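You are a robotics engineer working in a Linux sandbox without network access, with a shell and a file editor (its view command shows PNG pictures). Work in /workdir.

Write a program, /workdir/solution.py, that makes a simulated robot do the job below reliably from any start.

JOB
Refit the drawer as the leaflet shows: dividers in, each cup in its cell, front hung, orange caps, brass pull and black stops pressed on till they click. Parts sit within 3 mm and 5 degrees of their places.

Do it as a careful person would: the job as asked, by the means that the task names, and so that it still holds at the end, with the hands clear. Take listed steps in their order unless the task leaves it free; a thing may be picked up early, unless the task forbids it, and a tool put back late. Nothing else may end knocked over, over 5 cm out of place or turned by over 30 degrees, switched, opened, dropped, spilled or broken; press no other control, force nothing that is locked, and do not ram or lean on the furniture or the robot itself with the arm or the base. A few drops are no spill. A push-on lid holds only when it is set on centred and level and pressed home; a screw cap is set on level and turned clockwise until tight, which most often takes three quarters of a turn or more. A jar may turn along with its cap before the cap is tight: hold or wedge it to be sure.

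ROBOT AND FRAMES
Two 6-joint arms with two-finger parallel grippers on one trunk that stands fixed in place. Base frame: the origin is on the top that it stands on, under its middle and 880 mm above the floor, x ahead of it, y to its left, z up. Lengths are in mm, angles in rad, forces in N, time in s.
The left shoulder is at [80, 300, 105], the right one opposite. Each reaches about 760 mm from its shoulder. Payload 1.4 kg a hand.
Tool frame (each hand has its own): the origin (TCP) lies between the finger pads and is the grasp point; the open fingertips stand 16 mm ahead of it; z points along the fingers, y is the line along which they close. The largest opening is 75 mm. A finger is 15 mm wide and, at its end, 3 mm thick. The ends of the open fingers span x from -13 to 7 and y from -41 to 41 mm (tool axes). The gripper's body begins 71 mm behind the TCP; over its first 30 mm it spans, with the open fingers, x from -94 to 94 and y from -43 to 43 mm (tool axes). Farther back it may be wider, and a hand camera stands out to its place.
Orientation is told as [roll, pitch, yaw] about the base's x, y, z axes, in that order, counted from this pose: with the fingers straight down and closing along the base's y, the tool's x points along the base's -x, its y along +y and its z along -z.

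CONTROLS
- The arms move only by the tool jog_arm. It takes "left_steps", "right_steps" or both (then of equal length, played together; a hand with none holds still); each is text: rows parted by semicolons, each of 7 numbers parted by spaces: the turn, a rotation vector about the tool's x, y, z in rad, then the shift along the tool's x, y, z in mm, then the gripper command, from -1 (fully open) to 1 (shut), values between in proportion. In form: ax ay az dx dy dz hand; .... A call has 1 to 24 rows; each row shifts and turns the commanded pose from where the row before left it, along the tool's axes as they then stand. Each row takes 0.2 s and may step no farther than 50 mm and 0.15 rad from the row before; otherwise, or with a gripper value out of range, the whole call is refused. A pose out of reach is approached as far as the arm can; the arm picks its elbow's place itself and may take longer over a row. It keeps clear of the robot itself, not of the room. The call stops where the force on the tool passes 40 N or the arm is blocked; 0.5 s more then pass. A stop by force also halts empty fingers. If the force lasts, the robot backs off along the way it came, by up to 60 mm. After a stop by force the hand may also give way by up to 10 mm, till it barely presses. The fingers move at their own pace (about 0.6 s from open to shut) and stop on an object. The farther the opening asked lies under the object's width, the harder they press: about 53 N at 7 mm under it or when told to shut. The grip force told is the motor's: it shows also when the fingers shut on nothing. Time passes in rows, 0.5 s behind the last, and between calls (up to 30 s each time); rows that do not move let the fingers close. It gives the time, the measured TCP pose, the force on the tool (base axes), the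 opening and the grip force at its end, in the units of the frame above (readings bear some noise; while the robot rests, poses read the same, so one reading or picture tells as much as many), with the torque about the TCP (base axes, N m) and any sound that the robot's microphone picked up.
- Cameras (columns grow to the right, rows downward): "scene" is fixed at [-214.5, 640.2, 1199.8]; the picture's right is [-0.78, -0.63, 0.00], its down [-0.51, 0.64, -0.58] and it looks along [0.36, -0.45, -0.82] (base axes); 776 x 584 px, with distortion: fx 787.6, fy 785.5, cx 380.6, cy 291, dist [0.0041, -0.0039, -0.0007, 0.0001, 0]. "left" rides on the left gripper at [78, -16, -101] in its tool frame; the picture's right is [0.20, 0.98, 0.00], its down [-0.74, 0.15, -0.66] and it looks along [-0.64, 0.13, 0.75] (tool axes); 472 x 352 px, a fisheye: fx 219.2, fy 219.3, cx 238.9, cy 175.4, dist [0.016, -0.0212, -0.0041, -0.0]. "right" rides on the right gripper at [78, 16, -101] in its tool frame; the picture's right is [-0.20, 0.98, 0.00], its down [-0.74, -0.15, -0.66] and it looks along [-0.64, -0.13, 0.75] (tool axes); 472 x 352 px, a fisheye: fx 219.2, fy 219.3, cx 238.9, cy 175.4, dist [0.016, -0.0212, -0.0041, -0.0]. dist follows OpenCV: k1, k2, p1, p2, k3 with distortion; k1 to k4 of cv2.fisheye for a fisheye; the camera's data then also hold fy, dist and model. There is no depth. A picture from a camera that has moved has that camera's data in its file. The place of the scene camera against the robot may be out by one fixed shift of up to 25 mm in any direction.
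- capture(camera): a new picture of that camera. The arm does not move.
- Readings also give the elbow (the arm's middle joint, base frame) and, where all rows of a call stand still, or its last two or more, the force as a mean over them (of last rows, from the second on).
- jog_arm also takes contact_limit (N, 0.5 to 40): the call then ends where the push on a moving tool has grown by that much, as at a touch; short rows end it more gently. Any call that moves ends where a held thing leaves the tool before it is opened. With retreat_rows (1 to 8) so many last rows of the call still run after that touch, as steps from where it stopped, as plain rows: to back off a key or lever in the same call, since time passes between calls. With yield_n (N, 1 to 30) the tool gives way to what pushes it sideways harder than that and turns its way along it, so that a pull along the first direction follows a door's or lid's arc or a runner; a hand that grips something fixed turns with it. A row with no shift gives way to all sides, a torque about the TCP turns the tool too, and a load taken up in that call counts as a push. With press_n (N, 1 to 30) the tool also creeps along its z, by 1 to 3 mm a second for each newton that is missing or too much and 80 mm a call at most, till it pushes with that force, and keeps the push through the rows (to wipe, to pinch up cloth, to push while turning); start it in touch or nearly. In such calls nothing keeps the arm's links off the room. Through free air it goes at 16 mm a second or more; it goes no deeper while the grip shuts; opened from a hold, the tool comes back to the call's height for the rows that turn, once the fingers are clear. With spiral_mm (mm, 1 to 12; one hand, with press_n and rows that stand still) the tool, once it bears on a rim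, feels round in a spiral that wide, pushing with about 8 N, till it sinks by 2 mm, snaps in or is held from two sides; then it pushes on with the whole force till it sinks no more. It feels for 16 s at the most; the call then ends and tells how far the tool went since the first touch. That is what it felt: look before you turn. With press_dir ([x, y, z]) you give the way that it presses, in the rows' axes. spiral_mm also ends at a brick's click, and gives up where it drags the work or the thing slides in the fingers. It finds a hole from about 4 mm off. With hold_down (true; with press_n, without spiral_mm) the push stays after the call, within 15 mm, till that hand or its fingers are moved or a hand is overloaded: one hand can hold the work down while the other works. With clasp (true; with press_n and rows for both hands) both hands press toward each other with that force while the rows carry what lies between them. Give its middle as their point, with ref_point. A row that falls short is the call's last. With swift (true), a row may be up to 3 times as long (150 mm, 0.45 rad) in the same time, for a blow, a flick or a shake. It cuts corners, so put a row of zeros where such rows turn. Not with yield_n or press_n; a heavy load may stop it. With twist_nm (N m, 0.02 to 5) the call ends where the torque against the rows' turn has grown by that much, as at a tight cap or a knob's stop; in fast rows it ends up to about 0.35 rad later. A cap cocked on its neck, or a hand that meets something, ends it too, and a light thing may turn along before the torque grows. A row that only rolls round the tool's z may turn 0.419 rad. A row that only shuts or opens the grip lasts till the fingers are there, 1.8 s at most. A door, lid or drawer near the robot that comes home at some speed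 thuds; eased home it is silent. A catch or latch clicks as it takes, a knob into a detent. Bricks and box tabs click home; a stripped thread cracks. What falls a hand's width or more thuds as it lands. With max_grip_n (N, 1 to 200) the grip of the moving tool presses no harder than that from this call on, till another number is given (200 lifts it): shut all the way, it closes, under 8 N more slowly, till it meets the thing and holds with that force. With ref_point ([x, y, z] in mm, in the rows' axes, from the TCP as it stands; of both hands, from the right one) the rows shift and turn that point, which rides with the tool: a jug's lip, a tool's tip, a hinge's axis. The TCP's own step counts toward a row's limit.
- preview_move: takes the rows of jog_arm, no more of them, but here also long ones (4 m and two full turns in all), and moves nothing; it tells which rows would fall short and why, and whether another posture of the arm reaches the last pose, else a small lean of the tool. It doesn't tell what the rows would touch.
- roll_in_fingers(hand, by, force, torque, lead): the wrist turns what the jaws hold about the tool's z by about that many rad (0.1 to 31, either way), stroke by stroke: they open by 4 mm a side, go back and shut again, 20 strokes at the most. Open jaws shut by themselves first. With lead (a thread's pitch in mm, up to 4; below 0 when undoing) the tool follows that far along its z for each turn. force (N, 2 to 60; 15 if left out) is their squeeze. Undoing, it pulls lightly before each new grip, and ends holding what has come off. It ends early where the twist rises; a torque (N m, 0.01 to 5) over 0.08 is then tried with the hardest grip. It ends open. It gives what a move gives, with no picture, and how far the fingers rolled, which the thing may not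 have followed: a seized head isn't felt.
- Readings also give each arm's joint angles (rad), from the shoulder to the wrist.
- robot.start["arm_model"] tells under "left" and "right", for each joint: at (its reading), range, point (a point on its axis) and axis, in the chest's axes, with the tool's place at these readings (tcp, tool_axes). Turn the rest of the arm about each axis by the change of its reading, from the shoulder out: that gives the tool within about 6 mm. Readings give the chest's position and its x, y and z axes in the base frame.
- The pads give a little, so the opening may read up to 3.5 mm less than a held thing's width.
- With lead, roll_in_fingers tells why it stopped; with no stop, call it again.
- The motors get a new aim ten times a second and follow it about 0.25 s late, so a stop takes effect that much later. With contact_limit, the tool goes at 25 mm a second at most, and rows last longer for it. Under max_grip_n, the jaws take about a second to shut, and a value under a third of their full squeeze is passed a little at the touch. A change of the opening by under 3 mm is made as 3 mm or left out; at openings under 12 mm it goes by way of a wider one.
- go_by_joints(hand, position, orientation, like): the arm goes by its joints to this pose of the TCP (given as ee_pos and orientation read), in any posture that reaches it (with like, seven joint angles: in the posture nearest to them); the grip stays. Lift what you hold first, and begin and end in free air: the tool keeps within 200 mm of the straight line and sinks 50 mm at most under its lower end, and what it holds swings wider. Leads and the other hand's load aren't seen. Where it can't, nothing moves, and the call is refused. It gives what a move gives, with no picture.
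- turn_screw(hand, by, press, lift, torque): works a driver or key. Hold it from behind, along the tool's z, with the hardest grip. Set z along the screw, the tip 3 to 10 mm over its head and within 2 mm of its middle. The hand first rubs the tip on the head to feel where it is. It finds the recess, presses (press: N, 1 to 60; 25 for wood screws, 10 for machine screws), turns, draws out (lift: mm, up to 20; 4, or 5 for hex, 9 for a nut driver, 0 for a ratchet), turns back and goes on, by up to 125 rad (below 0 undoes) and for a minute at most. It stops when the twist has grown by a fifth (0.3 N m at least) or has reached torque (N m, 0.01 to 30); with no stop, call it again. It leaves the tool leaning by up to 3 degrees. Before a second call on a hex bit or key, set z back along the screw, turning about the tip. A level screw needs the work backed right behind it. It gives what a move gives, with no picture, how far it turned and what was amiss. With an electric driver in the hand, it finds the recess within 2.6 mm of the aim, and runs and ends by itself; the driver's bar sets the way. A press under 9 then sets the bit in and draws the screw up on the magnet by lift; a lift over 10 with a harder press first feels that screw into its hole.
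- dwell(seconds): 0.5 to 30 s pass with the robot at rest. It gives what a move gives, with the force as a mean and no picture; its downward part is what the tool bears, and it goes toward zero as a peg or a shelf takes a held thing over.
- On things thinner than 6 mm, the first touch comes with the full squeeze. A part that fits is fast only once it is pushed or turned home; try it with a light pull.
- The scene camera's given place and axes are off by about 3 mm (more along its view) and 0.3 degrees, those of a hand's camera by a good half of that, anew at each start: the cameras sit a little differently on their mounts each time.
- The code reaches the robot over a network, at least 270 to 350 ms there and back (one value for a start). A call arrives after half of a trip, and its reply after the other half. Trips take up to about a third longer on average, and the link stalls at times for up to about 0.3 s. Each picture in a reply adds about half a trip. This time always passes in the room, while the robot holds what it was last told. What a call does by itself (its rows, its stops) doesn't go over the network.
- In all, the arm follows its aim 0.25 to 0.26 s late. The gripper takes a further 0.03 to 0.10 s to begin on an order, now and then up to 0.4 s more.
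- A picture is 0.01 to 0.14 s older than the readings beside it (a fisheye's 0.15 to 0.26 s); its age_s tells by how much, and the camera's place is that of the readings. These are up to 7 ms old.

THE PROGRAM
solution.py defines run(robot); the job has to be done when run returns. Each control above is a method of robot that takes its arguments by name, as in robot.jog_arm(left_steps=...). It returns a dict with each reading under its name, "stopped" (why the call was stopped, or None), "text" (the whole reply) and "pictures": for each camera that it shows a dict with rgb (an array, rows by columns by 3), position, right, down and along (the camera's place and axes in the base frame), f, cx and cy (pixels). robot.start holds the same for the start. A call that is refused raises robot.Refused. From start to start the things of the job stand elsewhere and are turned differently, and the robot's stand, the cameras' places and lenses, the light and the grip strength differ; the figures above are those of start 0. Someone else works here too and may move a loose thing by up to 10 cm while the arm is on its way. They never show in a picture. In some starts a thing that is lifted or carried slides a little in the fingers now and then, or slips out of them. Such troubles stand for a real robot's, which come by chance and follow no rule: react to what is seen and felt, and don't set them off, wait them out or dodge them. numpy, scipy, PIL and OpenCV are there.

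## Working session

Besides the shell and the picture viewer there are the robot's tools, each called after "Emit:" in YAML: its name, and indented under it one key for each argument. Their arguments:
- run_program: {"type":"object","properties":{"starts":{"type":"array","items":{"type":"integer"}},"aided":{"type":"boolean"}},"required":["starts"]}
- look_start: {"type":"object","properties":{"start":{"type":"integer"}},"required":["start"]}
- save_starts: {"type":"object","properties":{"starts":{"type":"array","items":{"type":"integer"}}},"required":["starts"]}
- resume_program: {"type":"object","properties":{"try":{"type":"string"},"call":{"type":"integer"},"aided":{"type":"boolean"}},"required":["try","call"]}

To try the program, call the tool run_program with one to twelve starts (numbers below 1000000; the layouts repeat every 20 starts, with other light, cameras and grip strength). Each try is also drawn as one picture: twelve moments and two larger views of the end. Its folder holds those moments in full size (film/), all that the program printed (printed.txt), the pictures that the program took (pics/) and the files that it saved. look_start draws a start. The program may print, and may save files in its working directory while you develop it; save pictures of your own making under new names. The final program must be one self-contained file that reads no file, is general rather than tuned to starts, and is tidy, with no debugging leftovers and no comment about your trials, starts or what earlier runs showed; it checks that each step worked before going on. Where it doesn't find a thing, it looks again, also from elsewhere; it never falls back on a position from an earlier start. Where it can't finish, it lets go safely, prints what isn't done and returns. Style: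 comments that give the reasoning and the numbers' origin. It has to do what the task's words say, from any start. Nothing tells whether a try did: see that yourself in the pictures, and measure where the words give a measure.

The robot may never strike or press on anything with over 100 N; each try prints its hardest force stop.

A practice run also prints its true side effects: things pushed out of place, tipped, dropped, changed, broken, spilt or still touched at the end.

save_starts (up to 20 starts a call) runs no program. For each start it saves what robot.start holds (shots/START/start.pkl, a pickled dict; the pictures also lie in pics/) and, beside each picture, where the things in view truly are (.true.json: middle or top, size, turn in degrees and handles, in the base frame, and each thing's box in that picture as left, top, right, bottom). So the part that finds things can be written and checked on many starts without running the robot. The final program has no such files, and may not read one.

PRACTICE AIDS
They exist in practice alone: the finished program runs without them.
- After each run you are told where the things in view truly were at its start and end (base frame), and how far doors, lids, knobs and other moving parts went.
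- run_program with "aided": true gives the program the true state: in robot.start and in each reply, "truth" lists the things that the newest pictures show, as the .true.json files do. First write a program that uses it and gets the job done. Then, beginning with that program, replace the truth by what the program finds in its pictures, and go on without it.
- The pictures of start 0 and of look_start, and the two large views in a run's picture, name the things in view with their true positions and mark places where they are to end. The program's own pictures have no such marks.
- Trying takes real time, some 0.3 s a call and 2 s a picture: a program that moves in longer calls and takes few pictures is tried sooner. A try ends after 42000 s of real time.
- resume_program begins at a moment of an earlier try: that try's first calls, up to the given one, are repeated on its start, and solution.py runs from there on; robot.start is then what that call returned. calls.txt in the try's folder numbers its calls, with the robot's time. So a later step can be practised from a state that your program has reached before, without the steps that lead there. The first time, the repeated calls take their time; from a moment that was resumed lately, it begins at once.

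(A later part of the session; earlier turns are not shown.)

Emit:
run_program:
  starts: [98,99,100,101,102,103,104,105,106,107,112,127]
  aided: true

```text
start 98: the program ran to its end; ended at 1872 s after 1125 calls; force stops 0; side effects: none; picture: runs/033_start98/film.png
truly, at the start (base frame, mm): long divider middle [330.0, 408.0, 34.0], turned 0.0 degrees; long divider middle [330.0, 371.0, 34.0], turned 0.0 degrees; short divider middle [285.0, 334.0, 34.0], turned 0.0 degrees; short divider middle [285.0, 297.0, 34.0], turned 0.0 degrees; short divider middle [285.0, 260.0, 34.0], turned 0.0 degrees; short divider middle [285.0, 223.0, 34.0], turned 0.0 degrees; sage drawer front panel middle [340.0, -393.0, 62.0], turned 0.0 degrees; red insert cup middle [315.0, -309.0, 42.0], turned -90.0 degrees; blue insert cup middle [315.0, -227.0, 42.0], turned -90.0 degrees; yellow insert cup middle [407.0, -244.0, 42.0], turned -90.0 degrees; white insert cup middle [407.0, -326.0, 42.0], turned -90.0 degrees; brass edge pull middle [183.0, -292.0, 30.0], turned -90.0 degrees; locking cap middle [250.0, -213.0, 24.0], turned -90.0 degrees; rubber stop middle [255.0, -324.0, 23.0], turned 93.0 degrees; locking cap middle [250.0, -259.0, 24.0], turned -90.0 degrees; rubber stop middle [193.0, -213.0, 23.0], turned -90.0 degrees
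truly, at the end (base frame, mm): long divider middle [263.0, 0.0, 48.0], turned -90.0 degrees; long divider middle [332.0, 0.0, 48.0], turned -90.0 degrees; short divider middle [298.0, 90.0, 48.0], turned 0.0 degrees; short divider middle [297.0, 30.0, 48.0], turned 0.0 degrees; short divider middle [297.0, -90.0, 48.0], turned 0.0 degrees; short divider middle [298.0, -30.0, 48.0], turned 0.0 degrees; sage drawer front panel middle [193.0, -1.0, 74.0], turned -90.0 degrees; red insert cup middle [297.0, 59.0, 56.0], turned -89.0 degrees; blue insert cup middle [366.0, -1.0, 56.0], turned -90.0 degrees; yellow insert cup middle [299.0, -61.0, 56.0], turned -90.0 degrees; white insert cup middle [230.0, 0.0, 56.0], turned -90.0 degrees; brass edge pull middle [169.0, -1.0, 112.0], turned -90.0 degrees; rubber stop middle [404.0, -120.0, 93.0], turned -147.0 degrees; locking cap middle [210.0, -126.0, 97.0], turned -60.0 degrees; rubber stop middle [404.0, 120.0, 93.0], turned 0.0 degrees; maple drawer carcass middle [297.0, 0.0, 62.0], turned -90.0 degrees
The drawer is refitted.

start 99: the program ran to its end; ended at 1862 s after 1075 calls; force stops 1, the hardest at 41 N; side effects: none; picture: runs/033_start99/film.png
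truly, at the start (base frame, mm): long divider middle [330.0, 408.0, 34.0], turned 0.0 degrees; long divider middle [330.0, 371.0, 34.0], turned 0.0 degrees; short divider middle [285.0, 334.0, 34.0], turned 0.0 degrees; short divider middle [285.0, 297.0, 34.0], turned 0.0 degrees; short divider middle [285.0, 260.0, 34.0], turned 0.0 degrees; short divider middle [285.0, 223.0, 34.0], turned 0.0 degrees; sage drawer front panel middle [340.0, -393.0, 62.0], turned 0.0 degrees; red insert cup middle [315.0, -309.0, 42.0], turned -90.0 degrees; blue insert cup middle [316.0, -213.0, 42.0], turned -128.0 degrees; yellow insert cup middle [407.0, -244.0, 42.0], turned -90.0 degrees; white insert cup middle [407.0, -326.0, 42.0], turned -90.0 degrees; brass edge pull middle [183.0, -292.0, 30.0], turned -90.0 degrees; locking cap middle [250.0, -213.0, 24.0], turned -90.0 degrees; rubber stop middle [233.0, -321.0, 23.0], turned -107.0 degrees; locking cap middle [250.0, -259.0, 24.0], turned -90.0 degrees; rubber stop middle [193.0, -213.0, 23.0], turned -90.0 degrees
truly, at the end (base frame, mm): long divider middle [263.0, 0.0, 48.0], turned -90.0 degrees; long divider middle [331.0, 0.0, 48.0], turned -90.0 degrees; short divider middle [297.0, 30.0, 48.0], turned 0.0 degrees; short divider middle [297.0, -30.0, 48.0], turned 0.0 degrees; short divider middle [297.0, -90.0, 48.0], turned 0.0 degrees; short divider middle [297.0, 90.0, 48.0], turned 0.0 degrees; sage drawer front panel middle [193.0, -1.0, 74.0], turned -90.0 degrees; red insert cup middle [298.0, 59.0, 56.0], turned -90.0 degrees; blue insert cup middle [365.0, 0.0, 56.0], turned -88.0 degrees; yellow insert cup middle [298.0, -60.0, 56.0], turned -90.0 degrees; white insert cup middle [228.0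, 0.0, 56.0], turned -90.0 degrees; brass edge pull middle [168.0, -1.0, 112.0], turned -90.0 degrees; locking cap middle [210.0, -126.0, 97.0], turned -1.0 degrees; rubber stop middle [404.0, -120.0, 93.0], turned -17.0 degrees; locking cap middle [210.0, 126.0, 97.0], turned 61.0 degrees; rubber stop middle [404.0, 120.0, 93.0], turned 29.0 degrees
Setback: the right arm stopped: stopped in row 5 (right hand): the force on the tool passed its limit at 41 N (the readings are from after the stop); the commanded pose is now the measured one.
The drawer is refitted.

start 100: the program ran to its end; ended at 1813 s after 1107 calls; force stops 0; side effects: none; picture: runs/033_start100/film.png
truly, at the start (base frame, mm): long divider middle [330.0, 408.0, 34.0], turned 0.0 degrees; long divider middle [330.0, 371.0, 34.0], turned 0.0 degrees; short divider middle [285.0, 334.0, 34.0], turned 0.0 degrees; short divider middle [285.0, 297.0, 34.0], turned 0.0 degrees; short divider middle [285.0, 260.0, 34.0], turned 0.0 degrees; short divider middle [285.0, 223.0, 34.0], turned 0.0 degrees; sage drawer front panel middle [340.0, -393.0, 62.0], turned 0.0 degrees; red insert cup middle [315.0, -309.0, 42.0], turned -90.0 degrees; blue insert cup middle [315.0, -227.0, 42.0], turned -90.0 degrees; yellow insert cup middle [407.0, -244.0, 42.0], turned -90.0 degrees; white insert cup middle [407.0, -326.0, 42.0], turned -90.0 degrees; brass edge pull middle [183.0, -292.0, 30.0], turned -90.0 degrees; locking cap middle [250.0, -213.0, 24.0], turned -90.0 degrees; rubber stop middle [250.0, -306.0, 23.0], turned -90.0 degrees; locking cap middle [250.0, -259.0, 24.0], turned -90.0 degrees; rubber stop middle [193.0, -213.0, 23.0], turned -90.0 degrees
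truly, at the end (base frame, mm): long divider middle [263.0, 0.0, 48.0], turned -90.0 degrees; long divider middle [331.0, 0.0, 48.0], turned -90.0 degrees; short divider middle [297.0, 90.0, 48.0], turned 0.0 degrees; short divider middle [297.0, -30.0, 48.0], turned 0.0 degrees; short divider middle [297.0, -90.0, 48.0], turned 0.0 degrees; short divider middle [297.0, 30.0, 48.0], turned 0.0 degrees; sage drawer front panel middle [193.0, -1.0, 74.0], turned -90.0 degrees; red insert cup middle [298.0, 59.0, 56.0], turned -91.0 degrees; blue insert cup middle [366.0, 0.0, 56.0], turned -91.0 degrees; yellow insert cup middle [298.0, -60.0, 56.0], turned -90.0 degrees; white insert cup middle [231.0, -1.0, 56.0], turned -90.0 degrees; brass edge pull middle [168.0, -1.0, 112.0], turned -90.0 degrees; rubber stop middle [404.0, -120.0, 93.0], turned -1.0 degrees; locking cap middle [210.0, -126.0, 97.0], turned -61.0 degrees; rubber stop middle [404.0, 120.0, 93.0], turned 30.0 degrees; maple drawer carcass middle [297.0, 0.0, 62.0], turned -90.0 degrees
The drawer is refitted.

start 101: the program ran to its end; ended at 1813 s after 1140 calls; force stops 1, the hardest at 41 N; side effects: none; picture: runs/033_start101/film.png
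truly, at the start (base frame, mm): long divider middle [330.0, 408.0, 34.0], turned 0.0 degrees; long divider middle [330.0, 371.0, 34.0], turned 0.0 degrees; short divider middle [285.0, 334.0, 34.0], turned 0.0 degrees; short divider middle [285.0, 297.0, 34.0], turned 0.0 degrees; short divider middle [285.0, 260.0, 34.0], turned 0.0 degrees; short divider middle [285.0, 223.0, 34.0], turned 0.0 degrees; sage drawer front panel middle [340.0, -393.0, 62.0], turned 0.0 degrees; red insert cup middle [315.0, -309.0, 42.0], turned -90.0 degrees; blue insert cup middle [315.0, -227.0, 42.0], turned -90.0 degrees; yellow insert cup middle [407.0, -244.0, 42.0], turned -90.0 degrees; white insert cup middle [407.0, -326.0, 42.0], turned -90.0 degrees; brass edge pull middle [183.0, -292.0, 30.0], turned -90.0 degrees; locking cap middle [250.0, -213.0, 24.0], turned -90.0 degrees; rubber stop middle [250.0, -306.0, 23.0], turned -90.0 degrees; locking cap middle [234.0, -272.0, 24.0], turned -141.0 degrees; rubber stop middle [193.0, -213.0, 23.0], turned -90.0 degrees
truly, at the end (base frame, mm): long divider middle [263.0, 0.0, 48.0], turned -90.0 degrees; long divider middle [331.0, 0.0, 48.0], turned -90.0 degrees; short divider middle [297.0, 90.0, 48.0], turned 0.0 degrees; short divider middle [297.0, -30.0, 48.0], turned 0.0 degrees; short divider middle [297.0, -90.0, 48.0], turned 0.0 degrees; short divider middle [297.0, 30.0, 48.0], turned 0.0 degrees; sage drawer front panel middle [193.0, 0.0, 74.0], turned -90.0 degrees; red insert cup middle [298.0, 59.0, 56.0], turned -90.0 degrees; blue insert cup middle [366.0, 0.0, 56.0], turned -90.0 degrees; yellow insert cup middle [297.0, -60.0, 56.0], turned -89.0 degrees; white insert cup middle [230.0, 0.0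, 56.0], turned -90.0 degrees; locking cap middle [210.0, -126.0, 97.0], turned -30.0 degrees; rubber stop middle [404.0, -120.0, 93.0], turned 0.0 degrees; rubber stop middle [404.0, 120.0, 93.0], turned 59.0 degrees; maple drawer carcass middle [297.0, 0.0, 62.0], turned -90.0 degrees; drawer work board middle [385.0, 0.0, 31.0], turned -90.0 degrees
Setback: the left arm stopped: stopped in row 3 (left hand): the force on the tool passed its limit at 41 N (the readings are from after the stop); the commanded pose is now the measured one.
Setback: the right arm stopped: stopped in row 4 (right hand): the held thing left the tool; the commanded pose is now the measured one.
The drawer is refitted.

start 102: the program ran to its end; ended at 1844 s after 1118 calls; force stops 0; side effects: none; picture: runs/033_start102/film.png
truly, at the start (base frame, mm): long divider middle [330.0, 408.0, 34.0], turned 0.0 degrees; long divider middle [330.0, 371.0, 34.0], turned 0.0 degrees; short divider middle [285.0, 334.0, 34.0], turned 0.0 degrees; short divider middle [285.0, 297.0, 34.0], turned 0.0 degrees; short divider middle [285.0, 260.0, 34.0], turned 0.0 degrees; short divider middle [285.0, 223.0, 34.0], turned 0.0 degrees; sage drawer front panel middle [340.0, -393.0, 62.0], turned 0.0 degrees; red insert cup middle [315.0, -309.0, 42.0], turned -90.0 degrees; blue insert cup middle [315.0, -227.0, 42.0], turned -90.0 degrees; yellow insert cup middle [407.0, -244.0, 42.0], turned -90.0 degrees; white insert cup middle [407.0, -326.0, 42.0], turned -90.0 degrees; brass edge pull middle [183.0, -292.0, 30.0], turned -90.0 degrees; locking cap middle [250.0, -213.0, 24.0], turned -90.0 degrees; rubber stop middle [250.0, -306.0, 23.0], turned -90.0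 degrees; locking cap middle [250.0, -259.0, 24.0], turned -90.0 degrees; drawer work board middle [385.0, 0.0, 31.0], turned -90.0 degrees
truly, at the end (base frame, mm): long divider middle [263.0, 0.0, 48.0], turned -90.0 degrees; long divider middle [331.0, 0.0, 48.0], turned -90.0 degrees; short divider middle [297.0, 90.0, 48.0], turned 0.0 degrees; short divider middle [297.0, 30.0, 48.0], turned 0.0 degrees; short divider middle [297.0, -30.0, 48.0], turned 0.0 degrees; short divider middle [297.0, -90.0, 48.0], turned 0.0 degrees; sage drawer front panel middle [193.0, 0.0, 74.0], turned -90.0 degrees; red insert cup middle [297.0, 61.0, 56.0], turned -90.0 degrees; blue insert cup middle [366.0, 0.0, 56.0], turned -91.0 degrees; yellow insert cup middle [298.0, -60.0, 56.0], turned -90.0 degrees; white insert cup middle [230.0, 1.0, 56.0], turned -90.0 degrees; brass edge pull middle [168.0, 0.0, 112.0], turned -90.0 degrees; locking cap middle [210.0, -126.0, 97.0], turned -30.0 degrees; rubber stop middle [404.0, -120.0, 93.0], turned -60.0 degrees; locking cap middle [210.0, 126.0, 97.0], turned 61.0 degrees; rubber stop middle [404.0, 120.0, 93.0], turned -34.0 degrees
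The drawer is refitted.

start 103: the program ran to its end; ended at 1806 s after 1091 calls; force stops 0; side effects: none; picture: runs/033_start103/film.png
truly, at the start (base frame, mm): long divider middle [330.0, 408.0, 34.0], turned 0.0 degrees; long divider middle [330.0, 371.0, 34.0], turned 0.0 degrees; short divider middle [285.0, 334.0, 34.0], turned 0.0 degrees; short divider middle [285.0, 297.0, 34.0], turned 0.0 degrees; short divider middle [285.0, 260.0, 34.0], turned 0.0 degrees; short divider middle [285.0, 223.0, 34.0], turned 0.0 degrees; sage drawer front panel middle [340.0, -393.0, 62.0], turned 0.0 degrees; red insert cup middle [315.0, -309.0, 42.0], turned -90.0 degrees; blue insert cup middle [315.0, -227.0, 42.0], turned -90.0 degrees; yellow insert cup middle [407.0, -244.0, 42.0], turned -90.0 degrees; white insert cup middle [407.0, -326.0, 42.0], turned -90.0 degrees; brass edge pull middle [183.0, -292.0, 30.0], turned -90.0 degrees; locking cap middle [250.0, -213.0, 24.0], turned -90.0 degrees; rubber stop middle [257.0, -299.0, 23.0], turned -136.0 degrees; locking cap middle [250.0, -259.0, 24.0], turned -90.0 degrees; rubber stop middle [193.0, -213.0, 23.0], turned -90.0 degrees
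truly, at the end (base frame, mm): long divider middle [263.0, 0.0, 48.0], turned -90.0 degrees; long divider middle [331.0, 0.0, 48.0], turned -90.0 degrees; short divider middle [296.0, 90.0, 48.0], turned 0.0 degrees; short divider middle [297.0, 30.0, 48.0], turned 0.0 degrees; short divider middle [296.0, -90.0, 48.0], turned 0.0 degrees; short divider middle [297.0, -30.0, 48.0], turned 0.0 degrees; sage drawer front panel middle [193.0, 0.0, 74.0], turned -90.0 degrees; red insert cup middle [298.0, 60.0, 56.0], turned -90.0 degrees; blue insert cup middle [366.0, 0.0, 56.0], turned -90.0 degrees; yellow insert cup middle [296.0, -60.0, 56.0], turned -90.0 degrees; white insert cup middle [228.0, -1.0, 56.0], turned -90.0 degrees; brass edge pull middle [168.0, 0.0, 112.0], turned -91.0 degrees; locking cap middle [210.0, -126.0, 97.0], turned -1.0 degrees; rubber stop middle [404.0, 120.0, 93.0], turned -76.0 degrees; locking cap middle [210.0, 126.0, 97.0], turned 91.0 degrees; rubber stop middle [404.0, -120.0, 93.0], turned 29.0 degrees
Setback: the yellow cup is not where it was.
The drawer is refitted.

start 104: the program ran to its end; ended at 2156 s after 1210 calls; force stops 0; side effects: none; picture: runs/033_start104/film.png
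truly, at the start (base frame, mm): long divider middle [330.0, 408.0, 34.0], turned 0.0 degrees; long divider middle [330.0, 371.0, 34.0], turned 0.0 degrees; short divider middle [285.0, 334.0, 34.0], turned 0.0 degrees; short divider middle [285.0, 297.0, 34.0], turned 0.0 degrees; short divider middle [285.0, 260.0, 34.0], turned 0.0 degrees; short divider middle [285.0, 223.0, 34.0], turned 0.0 degrees; sage drawer front panel middle [340.0, -393.0, 62.0], turned 0.0 degrees; red insert cup middle [315.0, -309.0, 42.0], turned -90.0 degrees; blue insert cup middle [315.0, -227.0, 42.0], turned -90.0 degrees; yellow insert cup middle [407.0, -244.0, 42.0], turned -90.0 degrees; white insert cup middle [395.0, -315.0, 42.0], turned -99.0 degrees; brass edge pull middle [183.0, -292.0, 30.0], turned -90.0 degrees; locking cap middle [250.0, -213.0, 24.0], turned -90.0 degrees; rubber stop middle [250.0, -306.0, 23.0], turned -90.0 degrees; locking cap middle [250.0, -259.0, 24.0], turned -90.0 degrees; rubber stop middle [193.0, -213.0, 23.0], turned -90.0 degrees
truly, at the end (base frame, mm): long divider middle [263.0, 0.0, 48.0], turned -90.0 degrees; long divider middle [331.0, 0.0, 48.0], turned -90.0 degrees; short divider middle [297.0, 30.0, 48.0], turned 0.0 degrees; short divider middle [297.0, -30.0, 48.0], turned 0.0 degrees; short divider middle [297.0, -90.0, 48.0], turned 0.0 degrees; short divider middle [297.0, 91.0, 48.0], turned 0.0 degrees; sage drawer front panel middle [193.0, 1.0, 74.0], turned -90.0 degrees; red insert cup middle [296.0, 60.0, 56.0], turned -90.0 degrees; blue insert cup middle [365.0, 0.0, 56.0], turned -90.0 degrees; yellow insert cup middle [298.0, -60.0, 56.0], turned -89.0 degrees; white insert cup middle [230.0, 1.0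, 56.0], turned -90.0 degrees; brass edge pull middle [168.0, 1.0, 112.0], turned -90.0 degrees; locking cap middle [210.0, -126.0, 97.0], turned -3.0 degrees; rubber stop middle [404.0, -120.0, 93.0], turned -60.0 degrees; rubber stop middle [404.0, 120.0, 93.0], turned 29.0 degrees; maple drawer carcass middle [297.0, 0.0, 62.0], turned -90.0 degrees
Setback: the long divider does not go in.
The drawer is refitted.

start 105: the program ran to its end; ended at 1956 s after 1171 calls; force stops 0; side effects: none; picture: runs/033_start105/film.png
truly, at the start (base frame, mm): long divider middle [330.0, 408.0, 34.0], turned 0.0 degrees; long divider middle [330.0, 371.0, 34.0], turned 0.0 degrees; short divider middle [285.0, 334.0, 34.0], turned 0.0 degrees; short divider middle [285.0, 297.0, 34.0], turned 0.0 degrees; short divider middle [285.0, 260.0, 34.0], turned 0.0 degrees; short divider middle [285.0, 223.0, 34.0], turned 0.0 degrees; sage drawer front panel middle [340.0, -393.0, 62.0], turned 0.0 degrees; red insert cup middle [315.0, -309.0, 42.0], turned -90.0 degrees; blue insert cup middle [315.0, -227.0, 42.0], turned -90.0 degrees; yellow insert cup middle [407.0, -244.0, 42.0], turned -90.0 degrees; white insert cup middle [407.0, -326.0, 42.0], turned -90.0 degrees; brass edge pull middle [183.0, -292.0, 30.0], turned -90.0 degrees; locking cap middle [248.0, -222.0, 24.0], turned 28.0 degrees; rubber stop middle [250.0, -306.0, 23.0], turned -90.0 degrees; locking cap middle [250.0, -259.0, 24.0], turned -90.0 degrees; rubber stop middle [193.0, -213.0, 23.0], turned -90.0 degrees
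truly, at the end (base frame, mm): long divider middle [263.0, 0.0, 48.0], turned -90.0 degrees; long divider middle [331.0, 0.0, 48.0], turned -90.0 degrees; short divider middle [297.0, 90.0, 48.0], turned 0.0 degrees; short divider middle [297.0, -30.0, 48.0], turned 0.0 degrees; short divider middle [297.0, -90.0, 48.0], turned 0.0 degrees; short divider middle [296.0, 30.0, 48.0], turned 0.0 degrees; sage drawer front panel middle [193.0, 0.0, 74.0], turned -90.0 degrees; red insert cup middle [297.0, 61.0, 56.0], turned -88.0 degrees; blue insert cup middle [365.0, 0.0, 56.0], turned -91.0 degrees; yellow insert cup middle [298.0, -59.0, 56.0], turned -90.0 degrees; white insert cup middle [229.0, -1.0, 56.0], turned -90.0 degrees; brass edge pull middle [169.0, 0.0, 112.0], turned -90.0 degrees; locking cap middle [210.0, 126.0, 97.0], turned 148.0 degrees; rubber stop middle [404.0, -120.0, 93.0], turned -30.0 degrees; locking cap middle [210.0, -126.0, 97.0], turned -60.0 degrees; rubber stop middle [404.0, 120.0, 93.0], turned 0.0 degrees
Setback: the right arm stopped: stopped in row 8 (right hand): the held thing left the tool; the commanded pose is now the measured one.
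The drawer is refitted.

start 106: the program ran to its end; ended at 1951 s after 1128 calls; force stops 0; side effects: none; picture: runs/033_start106/film.png
truly, at the start (base frame, mm): long divider middle [330.0, 408.0, 34.0], turned 0.0 degrees; long divider middle [330.0, 371.0, 34.0], turned 0.0 degrees; short divider middle [285.0, 334.0, 34.0], turned 0.0 degrees; short divider middle [285.0, 297.0, 34.0], turned 0.0 degrees; short divider middle [285.0, 260.0, 34.0], turned 0.0 degrees; short divider middle [285.0, 223.0, 34.0], turned 0.0 degrees; sage drawer front panel middle [340.0, -393.0, 62.0], turned 0.0 degrees; red insert cup middle [315.0, -309.0, 42.0], turned -90.0 degrees; blue insert cup middle [315.0, -227.0, 42.0], turned -90.0 degrees; yellow insert cup middle [407.0, -244.0, 42.0], turned -90.0 degrees; white insert cup middle [407.0, -326.0, 42.0], turned -90.0 degrees; brass edge pull middle [183.0, -292.0, 30.0], turned -90.0 degrees; locking cap middle [255.0, -199.0, 24.0], turned 151.0 degrees; rubber stop middle [250.0, -306.0, 23.0], turned -90.0 degrees; locking cap middle [250.0, -259.0, 24.0], turned -90.0 degrees; rubber stop middle [180.0, -210.0, 23.0], turned 11.0 degrees
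truly, at the end (base frame, mm): long divider middle [263.0, 0.0, 48.0], turned -90.0 degrees; long divider middle [331.0, 0.0, 48.0], turned -90.0 degrees; short divider middle [297.0, 90.0, 48.0], turned 0.0 degrees; short divider middle [297.0, 30.0, 48.0], turned 0.0 degrees; short divider middle [297.0, -30.0, 48.0], turned 0.0 degrees; short divider middle [297.0, -90.0, 48.0], turned 0.0 degrees; sage drawer front panel middle [193.0, -1.0, 74.0], turned -90.0 degrees; red insert cup middle [298.0, 60.0, 56.0], turned -90.0 degrees; blue insert cup middle [366.0, -1.0, 56.0], turned -90.0 degrees; yellow insert cup middle [299.0, -61.0, 56.0], turned -90.0 degrees; white insert cup middle [230.0, -1.0, 56.0], turned -90.0 degrees; brass edge pull middle [169.0, -1.0, 112.0], turned -90.0 degrees; locking cap middle [210.0, 126.0, 97.0], turned -58.0 degrees; rubber stop middle [404.0, -120.0, 93.0], turned -60.0 degrees; locking cap middle [210.0, -126.0, 97.0], turned -61.0 degrees; rubber stop middle [404.0, 120.0, 93.0], turned 162.0 degrees
Setback: the fingers do not come down over the yellow cup.
Setback: the white cup is not where it was.
Setback: the right arm stopped: stopped in row 5 (right hand): the arm was blocked (hand on something outside); the commanded pose is now the measured one.
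The drawer is refitted.

start 107: the program ran to its end; ended at 1851 s after 1105 calls; force stops 0; side effects: none; picture: runs/033_start107/film.png
truly, at the start (base frame, mm): long divider middle [330.0, 408.0, 34.0], turned 0.0 degrees; long divider middle [330.0, 371.0, 34.0], turned 0.0 degrees; short divider middle [285.0, 334.0, 34.0], turned 0.0 degrees; short divider middle [285.0, 297.0, 34.0], turned 0.0 degrees; short divider middle [285.0, 260.0, 34.0], turned 0.0 degrees; short divider middle [285.0, 223.0, 34.0], turned 0.0 degrees; sage drawer front panel middle [340.0, -393.0, 62.0], turned 0.0 degrees; red insert cup middle [315.0, -309.0, 42.0], turned -90.0 degrees; blue insert cup middle [315.0, -227.0, 42.0], turned -90.0 degrees; yellow insert cup middle [407.0, -244.0, 42.0], turned -90.0 degrees; white insert cup middle [407.0, -326.0, 42.0], turned -90.0 degrees; brass edge pull middle [183.0, -292.0, 30.0], turned -90.0 degrees; locking cap middle [250.0, -213.0, 24.0], turned -90.0 degrees; rubber stop middle [250.0, -306.0, 23.0], turned -90.0 degrees; locking cap middle [250.0, -259.0, 24.0], turned -90.0 degrees; rubber stop middle [198.0, -200.0, 23.0], turned -45.0 degrees
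truly, at the end (base frame, mm): long divider middle [263.0, 0.0, 48.0], turned -90.0 degrees; long divider middle [331.0, 0.0, 48.0], turned -90.0 degrees; short divider middle [296.0, 90.0, 48.0], turned 0.0 degrees; short divider middle [296.0, -30.0, 48.0], turned 0.0 degrees; short divider middle [297.0, -90.0, 48.0], turned 0.0 degrees; short divider middle [296.0, 30.0, 48.0], turned 0.0 degrees; sage drawer front panel middle [193.0, -1.0, 74.0], turned -90.0 degrees; red insert cup middle [298.0, 60.0, 56.0], turned -90.0 degrees; blue insert cup middle [366.0, 0.0, 56.0], turned -89.0 degrees; yellow insert cup middle [296.0, -61.0, 56.0], turned -90.0 degrees; white insert cup middle [228.0, -1.0, 56.0], turned -90.0 degrees; brass edge pull middle [168.0, -1.0, 112.0], turned -90.0 degrees; rubber stop middle [404.0, -120.0, 93.0], turned 30.0 degrees; locking cap middle [210.0, -126.0, 97.0], turned -60.0 degrees; rubber stop middle [404.0, 120.0, 93.0], turned -76.0 degrees; maple drawer carcass middle [297.0, 0.0, 62.0], turned -90.0 degrees
The drawer is refitted.

start 112: the program ran to its end; ended at 1917 s after 1157 calls; force stops 0; side effects: none; picture: runs/033_start112/film.png
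truly, at the start (base frame, mm): long divider middle [330.0, 408.0, 34.0], turned 0.0 degrees; long divider middle [330.0, 371.0, 34.0], turned 0.0 degrees; short divider middle [285.0, 334.0, 34.0], turned 0.0 degrees; short divider middle [285.0, 297.0, 34.0], turned 0.0 degrees; short divider middle [285.0, 260.0, 34.0], turned 0.0 degrees; short divider middle [285.0, 223.0, 34.0], turned 0.0 degrees; sage drawer front panel middle [340.0, -393.0, 62.0], turned 0.0 degrees; red insert cup middle [315.0, -309.0, 42.0], turned -90.0 degrees; blue insert cup middle [315.0, -227.0, 42.0], turned -90.0 degrees; yellow insert cup middle [407.0, -244.0, 42.0], turned -90.0 degrees; white insert cup middle [407.0, -326.0, 42.0], turned -90.0 degrees; brass edge pull middle [183.0, -292.0, 30.0], turned -90.0 degrees; locking cap middle [250.0, -213.0, 24.0], turned -90.0 degrees; rubber stop middle [250.0, -306.0, 23.0], turned -90.0 degrees; locking cap middle [250.0, -259.0, 24.0], turned -90.0 degrees; rubber stop middle [193.0, -213.0, 23.0], turned -90.0 degrees
truly, at the end (base frame, mm): long divider middle [263.0, 0.0, 48.0], turned -90.0 degrees; long divider middle [331.0, 0.0, 48.0], turned -90.0 degrees; short divider middle [297.0, 30.0, 48.0], turned 0.0 degrees; short divider middle [297.0, -30.0, 48.0], turned 0.0 degrees; short divider middle [297.0, -90.0, 48.0], turned 0.0 degrees; short divider middle [297.0, 90.0, 48.0], turned 0.0 degrees; sage drawer front panel middle [193.0, 1.0, 74.0], turned -90.0 degrees; red insert cup middle [297.0, 59.0, 56.0], turned -90.0 degrees; blue insert cup middle [366.0, 0.0, 56.0], turned -90.0 degrees; yellow insert cup middle [298.0, -60.0, 56.0], turned -90.0 degrees; white insert cup middle [228.0, -1.0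, 56.0], turned -89.0 degrees; brass edge pull middle [169.0, 0.0, 112.0], turned -89.0 degrees; locking cap middle [210.0, -126.0, 97.0], turned -1.0 degrees; rubber stop middle [404.0, -120.0, 93.0], turned -30.0 degrees; rubber stop middle [404.0, 120.0, 93.0], turned 30.0 degrees; maple drawer carcass middle [297.0, 0.0, 62.0], turned -90.0 degrees
Setback: the right arm finds no clear way.
Setback: the right arm stopped: stopped in row 7 (right hand): the held thing left the tool; the commanded pose is now the measured one.
The drawer is refitted.

start 127: the program ran to its end; ended at 2043 s after 982 calls; force stops 0; side effects: dr front on the floor; picture: runs/033_start127/film.png
truly, at the start (base frame, mm): long divider middle [330.0, 408.0, 34.0], turned 0.0 degrees; long divider middle [330.0, 371.0, 34.0], turned 0.0 degrees; short divider middle [285.0, 334.0, 34.0], turned 0.0 degrees; short divider middle [285.0, 297.0, 34.0], turned 0.0 degrees; short divider middle [285.0, 260.0, 34.0], turned 0.0 degrees; short divider middle [285.0, 223.0, 34.0], turned 0.0 degrees; sage drawer front panel middle [340.0, -393.0, 62.0], turned 0.0 degrees; red insert cup middle [315.0, -309.0, 42.0], turned -90.0 degrees; blue insert cup middle [315.0, -227.0, 42.0], turned -90.0 degrees; yellow insert cup middle [407.0, -244.0, 42.0], turned -90.0 degrees; white insert cup middle [407.0, -326.0, 42.0], turned -90.0 degrees; brass edge pull middle [183.0, -292.0, 30.0], turned -90.0 degrees; locking cap middle [250.0, -213.0, 24.0], turned -90.0 degrees; rubber stop middle [250.0, -306.0, 23.0], turned -90.0 degrees; locking cap middle [250.0, -259.0, 24.0], turned -90.0 degrees; rubber stop middle [198.0, -200.0, 23.0], turned -45.0 degrees
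truly, at the end (base frame, mm): long divider middle [263.0, 0.0, 48.0], turned -90.0 degrees; long divider middle [331.0, 0.0, 48.0], turned -90.0 degrees; short divider middle [296.0, 30.0, 48.0], turned 0.0 degrees; short divider middle [297.0, -30.0, 48.0], turned 0.0 degrees; short divider middle [297.0, -90.0, 48.0], turned 0.0 degrees; short divider middle [296.0, 90.0, 48.0], turned 0.0 degrees; red insert cup middle [297.0, 59.0, 56.0], turned -90.0 degrees; blue insert cup middle [366.0, -1.0, 56.0], turned -89.0 degrees; yellow insert cup middle [297.0, -60.0, 56.0], turned -90.0 degrees; white insert cup middle [228.0, 0.0, 56.0], turned -91.0 degrees; brass edge pull middle [190.0, -278.0, 30.0], turned -96.0 degrees; locking cap middle [250.0, -213.0, 24.0], turned -90.0 degrees; rubber stop middle [250.0, -306.0, 23.0], turned -90.0 degrees; locking cap middle [250.0, -259.0, 24.0], turned -90.0 degrees; rubber stop middle [198.0, -200.0, 23.0], turned -45.0 degrees; maple drawer carcass middle [297.0, 0.0, 62.0], turned -90.0 degrees
Setback: the right arm stopped: stopped in row 7 (right hand): the held thing left the tool; the commanded pose is now the measured one.
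Setback: the front cannot be found.
Setback: the front cannot be found.
Setback: the front cannot be found.
Setback: the front cannot be found.
Setback: the front cannot be found.
Setback: the front cannot be found.
Setback: the front cannot be found.
Setback: the front is not where it was.
Setback: the front cannot be found.
Setback: the front cannot be found.
Setback: the front cannot be found.
step 11 <run_path>.Setback: one step failed 12 times
```

```bash
cd /workdir && ls runs | grep 033 && for s in 101 105 112 127 106; do echo == $s; grep -n -i -E "setback|^step" runs/033_start$s/out.txt | cut -c1-200 | head -40; done
```

```text
033_start100
033_start101
033_start102
033_start103
033_start104
033_start105
033_start106
033_start107
033_start112
033_start127
033_start98
033_start99
== 101
644:[685 1263s] SETBACK the left arm stopped: stopped in row 3 (left hand): the force on the tool passed its limit at 41 N (the readings are from after the stop); the commanded pose is now the measure
762:[817 1344s] SETBACK the right arm stopped: stopped in row 4 (right hand): the held thing left the tool; the commanded pose is now the measured one
== 105
487:[512 1021s] SETBACK the right arm stopped: stopped in row 8 (right hand): the held thing left the tool; the commanded pose is now the measured one
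== 112
467:[488 962s] SETBACK the right arm finds no clear way
472:[491 977s] SETBACK the right arm stopped: stopped in row 7 (right hand): the held thing left the tool; the commanded pose is now the measured one
== 127
516:[538 1068s] SETBACK the right arm stopped: stopped in row 7 (right hand): the held thing left the tool; the commanded pose is now the measured one
549:[584 1148s] SETBACK the front cannot be found
581:[626 1246s] SETBACK the front cannot be found
613:[668 1346s] SETBACK the front cannot be found
645:[710 1434s] SETBACK the front cannot be found
677:[752 1531s] SETBACK the front cannot be found
709:[794 1629s] SETBACK the front cannot be found
741:[836 1724s] SETBACK the front cannot be found
758:[854 1799s] SETBACK the front is not where it was
791:[898 1873s] SETBACK the front cannot be found
823:[940 1948s] SETBACK the front cannot be found
855:[982 2043s] SETBACK the front cannot be found
861:    raise Setback("one step failed %d times" % ATTEMPTS)
862:<run_path>.Setback: one step failed 12 times
== 106
352:[376 760s] SETBACK the fingers do not come down over the yellow cup
399:[424 846s] SETBACK the white cup is not where it was
889:[966 1675s] SETBACK the right arm stopped: stopped in row 5 (right hand): the arm was blocked (hand on something outside); the commanded pose is now the measured one
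```

View /workdir/runs/033_start127/film.png

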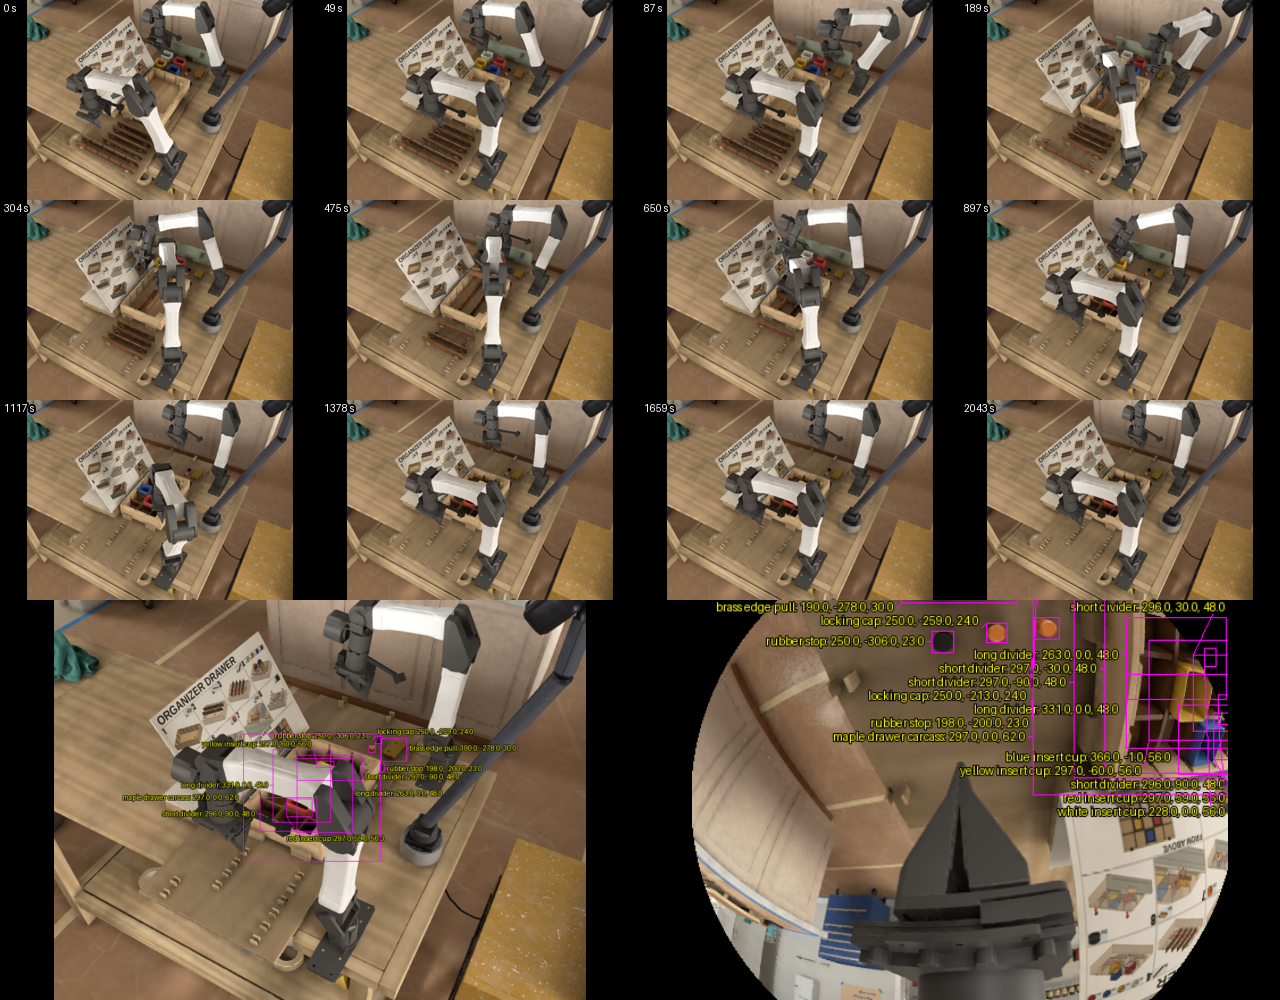

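View /workdir/runs/033_start101/film.png

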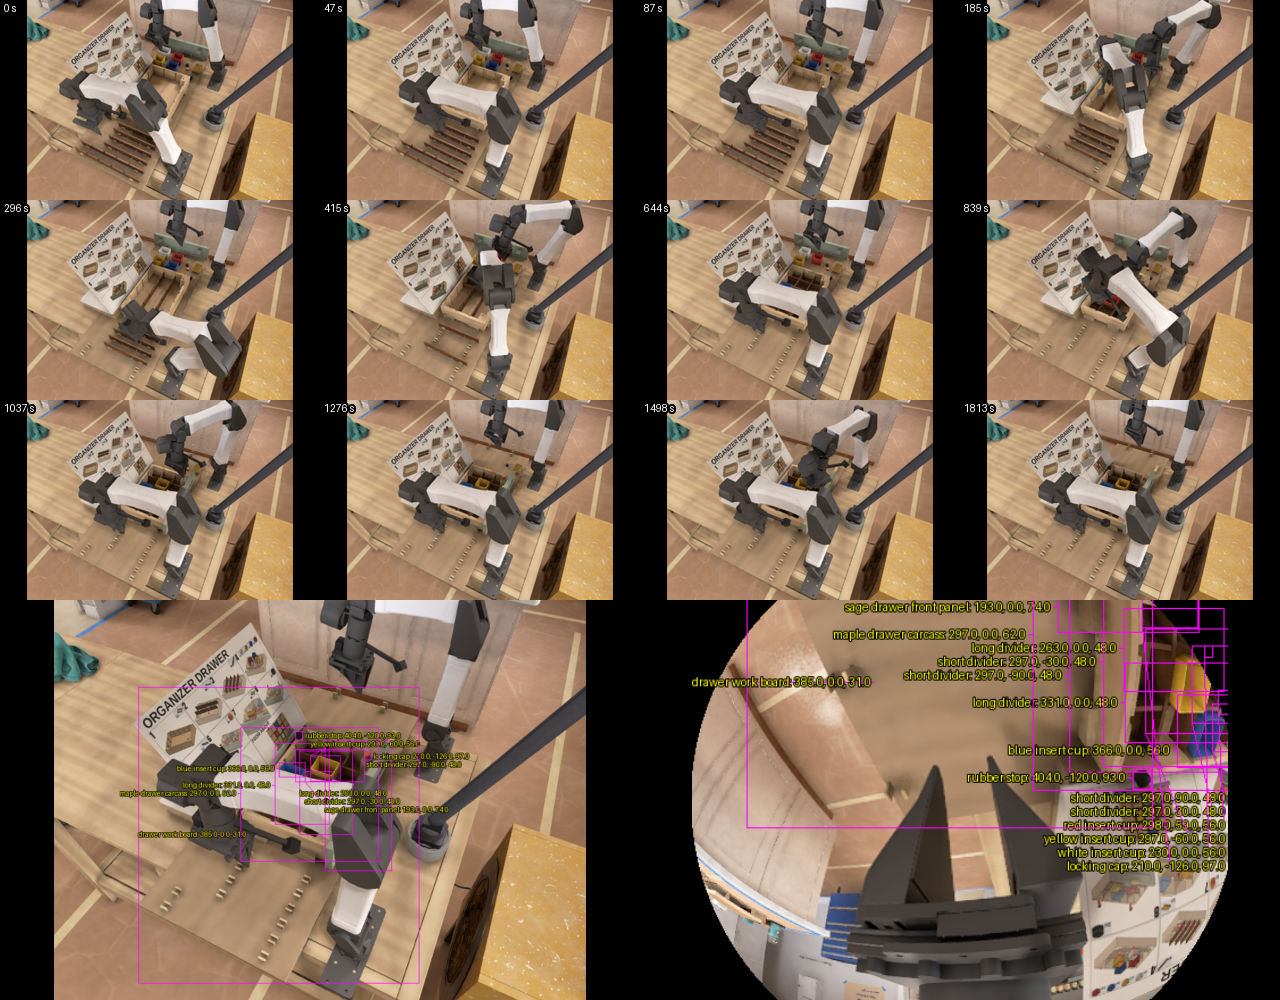

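```bash
cd /workdir && sed -n 500,520p runs/033_start127/out.txt | cut -c1-220; echo; sed -n 470,500p runs/033_start105/out.txt | cut -c1-220; echo; sed -n 458,482p runs/033_start112/out.txt | cut -c1-220; echo; sed -n 750,775p runs/033_start101/out.txt | cut -c1-220
```

```text
[522 1019s]  look l [0.43] 1 innov [-0.52  0.04 -0.5  -0.28  1.01 -2.57]
[522 1019s]  search white cup 2 fit 0.52 moved [ 0.53 -0.04  0.22 -0.69  0.68 -7.78] at [229.8  -0.3  31.6] [ 0.1 -0.1 -0.3]
[522 1019s] CHECK yes
[522 1019s] === STEP 11 real 3313
[523 1019s] route l to [298.7 298.7 156.3] [-0.5 -6.  -0.3] ok
[525 1024s] route r to [ 299.2 -298.1  158.1] [ 0.6 -5.9 -0.2] ok
[527 1028s] grip right front pick [ 340.  -410.4   94.4] [-0.2 -8.7 -0. ] w 18 place [ 313.6 -369.4   94. ] [   0.    -8.6 -103.8] RELAY
[527 1028s] PICK front
[528 1048s]  opening r 38 -> 37.8
[529 1048s]  route r to [ 340.  -410.4  143.4] [-0.2 -8.7 -0. ] ok
[532 1054s]  look r [0.41] 1 innov [-0.01 -0.81 -0.11  0.58  0.66 -4.46]
[532 1054s]  search front 1 fit 0.54 moved [-2.68 -0.03  0.04  1.62 -0.21  0.01] at [ 337.6 -410.6   16.4] [-0.2  0.1 90. ]
[535 1062s]  opening r 0 -> 17.9
[536 1065s] SET_DOWN
[537 1065s]  route r to [ 313.5 -369.6  138.6] [  -0.    -9.  -103.8] ok
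[538 1068s]     <jog_arm> stopped in row 7 (right hand): the held thing left the tool; the commanded pose is now the measured one heard: thud, thud | stopped in row 7 (right hand): the held thing left the tool; the comma
[538 1068s] SETBACK the right arm stopped: stopped in row 7 (right hand): the held thing left the tool; the commanded pose is now the measured one
[540 1071s] route r to [ 299.5 -298.9  158. ] [ 0.7 -5.9 -0.4] ok
[542 1075s] FIND front
[543 1077s]  opening r 0 -> 0.0
[544 1077s]  route r to [ 290.1 -216.7  164. ] [ 0.  -1.7 13.4] ok

[492 976s]  route r to [ 360.2 -383.   138.4] [ -0.    0.1 -98.2] ok
[495 984s]  look r [0.52] 1 innov [ 0.52 -0.24  0.18 -0.06 -2.65 -0.64]
[495 984s]  measure front 1 fit 0.47 moved [ 0.4   0.28 -0.43  1.24 -6.6   3.31] at [ 361.7 -382.6   35.4] [ 0.2 -0.7 -8.1]
[496 989s]  follow r push 0 err [ -2   3 -27  26  -1  -3] xyz [ 0.7 -0.7  5.8  2.3  1.8  1. ] z 16.8 Fz 6
[496 989s]  RELEASE
[498 992s]   opening r 27 -> 26.6
[500 994s]  look r [0.54] 1 innov [-0.01  0.    0.18 -0.08 -0.39  1.1 ]
[500 994s]  search front 1 fit 0.48 moved [ 0.06 -0.3   0.49  0.76 -4.69  2.08] at [ 360.8 -383.8   16.5] [ 0.1 -0.3 -8.1]
[501 994s] route r to [ 298.3 -298.2  159.4] [ 0.6 -6.2 -0.5] ok
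[503 1001s] grip right front pick [ 360.4 -383.9   94.5] [-0.3 -0.1 81.9] w 18 place [176.   0. 107.] [ 0. -0. 90.] final
[503 1001s] PICK front
[504 1003s]  opening r 38 -> 37.7
[505 1003s]  route r to [ 360.4 -383.9  143.5] [-0.3 -0.1 81.9] ok
[508 1010s]  look r [0.48] 1 innov [-0.55  0.14 -0.7  -1.22 -1.51  2.13]
[508 1010s]  search front 1 fit 0.54 moved [-0.81  0.63  0.51  4.83 -1.23 -1.99] at [ 360.  -383.2   17. ] [ 0.4 -0.3 -8.2]
[511 1019s]  opening r 0 -> 17.8
[512 1021s]     <jog_arm> stopped in row 8 (right hand): the held thing left the tool; the commanded pose is now the measured one stopped in row 8 (right hand): the held thing left the tool; the commanded pose is now the
[512 1021s] SETBACK the right arm stopped: stopped in row 8 (right hand): the held thing left the tool; the commanded pose is now the measured one
[514 1024s] route r to [ 298.2 -298.   159.2] [ 0.7 -6.1 -0.3] ok
[516 1030s] FIND front
[517 1031s]  opening r 0 -> 0.0
[518 1031s]  route r to [ 333.9 -249.6  161.6] [ 0.  -3.1  6.3] ok
[520 1034s]  look r [0.54] 1 innov [ 0.3   0.37  0.18 -0.69 -0.1  -3.02]
[521 1034s]  route r to [ 299.7 -247.2  152.7] [-0.  -4.4 20. ] ok
[523 1039s]  look r [0.57] 1 innov [ 0.42 -0.39 -0.51 -0.22 -1.49  2.22]
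[524 1039s]  route r to [ 271.2 -265.3  179.1] [-0.  -4.9 27.7] ok
[526 1043s]  look r [0.57] 1 innov [-0.52 -0.06  0.14 -0.86  1.51  0.23]
[527 1043s]  route r to [ 298.  -298.4  158.8] [ 0.6 -6.  -0.3] ok
[528 1046s]   DETECT front [ 356.2 -382.4   16.3] [-0.1 -0.1 -8.1]
[529 1046s] grip right front pick [ 356.  -382.2   94.3] [-0.1  0.1 81.9] w 18 place [176.   0. 107.] [ 0. -0. 90.] final
[529 1046s] PICK front

[479 942s] grip right front pick [ 325.2 -378.1   94. ] [-0.2 -0.  80.3] w 18 place [176.   0. 107.] [ 0. -0. 90.] final
[479 942s] PICK front
[480 944s]  opening r 38 -> 37.8
[481 944s]  route r to [ 325.2 -378.1  143. ] [-0.2 -0.  80.3] ok
[484 952s]  look r [0.41] 1 innov [-0.    0.26 -0.55  2.27 -1.66  1.13]
[484 952s]  search front 1 fit 0.48 moved [-0.14  3.6   0.06  2.    5.88 -2.31] at [ 325.3 -374.5   16.1] [ 0.1  0.2 -9.8]
[487 960s]  opening r 0 -> 17.8
[488 962s] INSERT
[488 962s]  route r to [154.   -0.4 137.8] [-0.   0.1 90. ] NONE
[488 962s] SETBACK the right arm finds no clear way
[489 962s] grip right front pick [ 324.4 -375.   137.6] [ 0.1  0.1 80. ] w 18 place [176.   -0.4 106.6] [ 0.   0.1 90. ] final
[489 962s] INSERT
[490 962s]  route r to [154.   -0.4 137.8] [-0.   0.1 90. ] ok
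[491 977s]     <jog_arm> stopped in row 7 (right hand): the held thing left the tool; the commanded pose is now the measured one stopped in row 7 (right hand): the held thing left the tool; the commanded pose is now the 
[491 977s] SETBACK the right arm stopped: stopped in row 7 (right hand): the held thing left the tool; the commanded pose is now the measured one
[493 980s] route r to [ 295.2 -298.1  161. ] [ 0.4 -6.1 -0.2] ok
[495 986s] FIND front
[496 988s]  opening r 0 -> 0.0
[497 988s]  route r to [ 354.4 -322.2  145.6] [ 0.  -6.9 34.6] ok
[499 992s]  look r [0.38] 1 innov [ 0.31  0.53 -0.11 -5.33 -2.   -4.12]
[500 992s]  route r to [ 350.4 -347.9  177.5] [ 0.  -7.9 19.4] ok
[502 995s]  look r [0.39] 1 innov [-0.38  0.47  0.34 -0.42  2.47 -2.68]
[503 995s]  route r to [ 349.1 -349.   180.8] [ 0.  -9.9 29.7] ok
[505 999s]  look r [0.41] 1 innov [ 0.05  0.17 -0.22 -4.51 -3.17  1.6 ]
[506 999s]  route r to [ 295.5 -298.3  160.4] [ 0.  -6.1 -0.4] ok

[803 1273s]    <preview_move> None right hand would fall short: row 10 (row 10: the arm would meet the robot's body; short by 26.0 mm and 0.0 rad; no clear posture reaches the last pose from here; it does with the tool t
[804 1273s]    <preview_move> None right hand would fall short: row 10 (row 10: the arm would meet the robot's body; short by 16.0 mm and 0.0 rad; no clear posture reaches the last pose from here; it does with the tool t
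[806 1273s] grip right brass pull pick [ 186.5 -293.1   39.3] [-0.  -8.6 90.4] w 40.4 place [169.2  -1.3 120.9] [ 0.  -8.6 90. ] final
[806 1273s] PICK brass pull
[807 1324s]  opening r 60.4 -> 60.9
[808 1324s]  route r to [ 186.5 -293.1   74. ] [-0.  -8.6 90.4] ok
[811 1332s]  look r [0.4] 1 innov [ 0.04 -0.13 -0.25 -0.2  -0.23 -0.14]
[811 1332s]  search brass pull 1 fit 0.44 moved [  0.34   0.4   -0.17   6.19  -3.72 -10.01] at [ 182.8 -291.3   22.2] [ 0.3 -0.2 -0.2]
[814 1339s]  opening r 0 -> 39.9
[815 1342s] INSERT
[816 1342s]  route r to [169.2  -1.6 153.5] [-0.  -8.5 90. ] ok
[817 1344s]     <jog_arm> stopped in row 4 (right hand): the held thing left the tool; the commanded pose is now the measured one stopped in row 4 (right hand): the held thing left the tool; the commanded pose is now the
[817 1344s] SETBACK the right arm stopped: stopped in row 4 (right hand): the held thing left the tool; the commanded pose is now the measured one
[819 1346s] route r to [ 298.  -300.5  161.1] [ 0.  -5.7  0. ] ok
[821 1352s] FIND brass pull
[822 1354s]  opening r 0 -> 0.0
[823 1354s]  route r to [ 121.8 -150.9  149.4] [-0.  -2.6 47.1] ok
[825 1358s]  look r [0.43] 1 innov [ 0.03 -0.47 -0.06  0.75 -0.75 -4.05]
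[826 1358s]  route r to [ 174.6 -214.4  163.1] [  0.  -12.6   7. ] ok
[828 1363s]  look r [0.44] 1 innov [ 0.69  0.22  0.14  1.86 -0.41  0.78]
[829 1363s]  route r to [ 158.8 -153.2  184.7] [ -0.  -12.9  27.5] ok
[831 1367s]  look r [0.44] 1 innov [ 0.15 -0.48  0.23 -2.98  1.86  1.73]
[832 1367s]  route r to [ 298.4 -301.   161. ] [ 0.  -5.7 -0.1] ok
[833 1371s]   DETECT brass pull [ 192.7 -284.2   21.9] [ 0.  -0.1  0.2]
[834 1386s]  opening r 60.4 -> 60.6
[836 1386s]    <preview_move> None right hand would fall short: row 10 (row 10: the arm would meet the robot's body; short by 15.0 mm and 0.0 rad; no clear posture reaches the last pose from here; it does with the tool t
```

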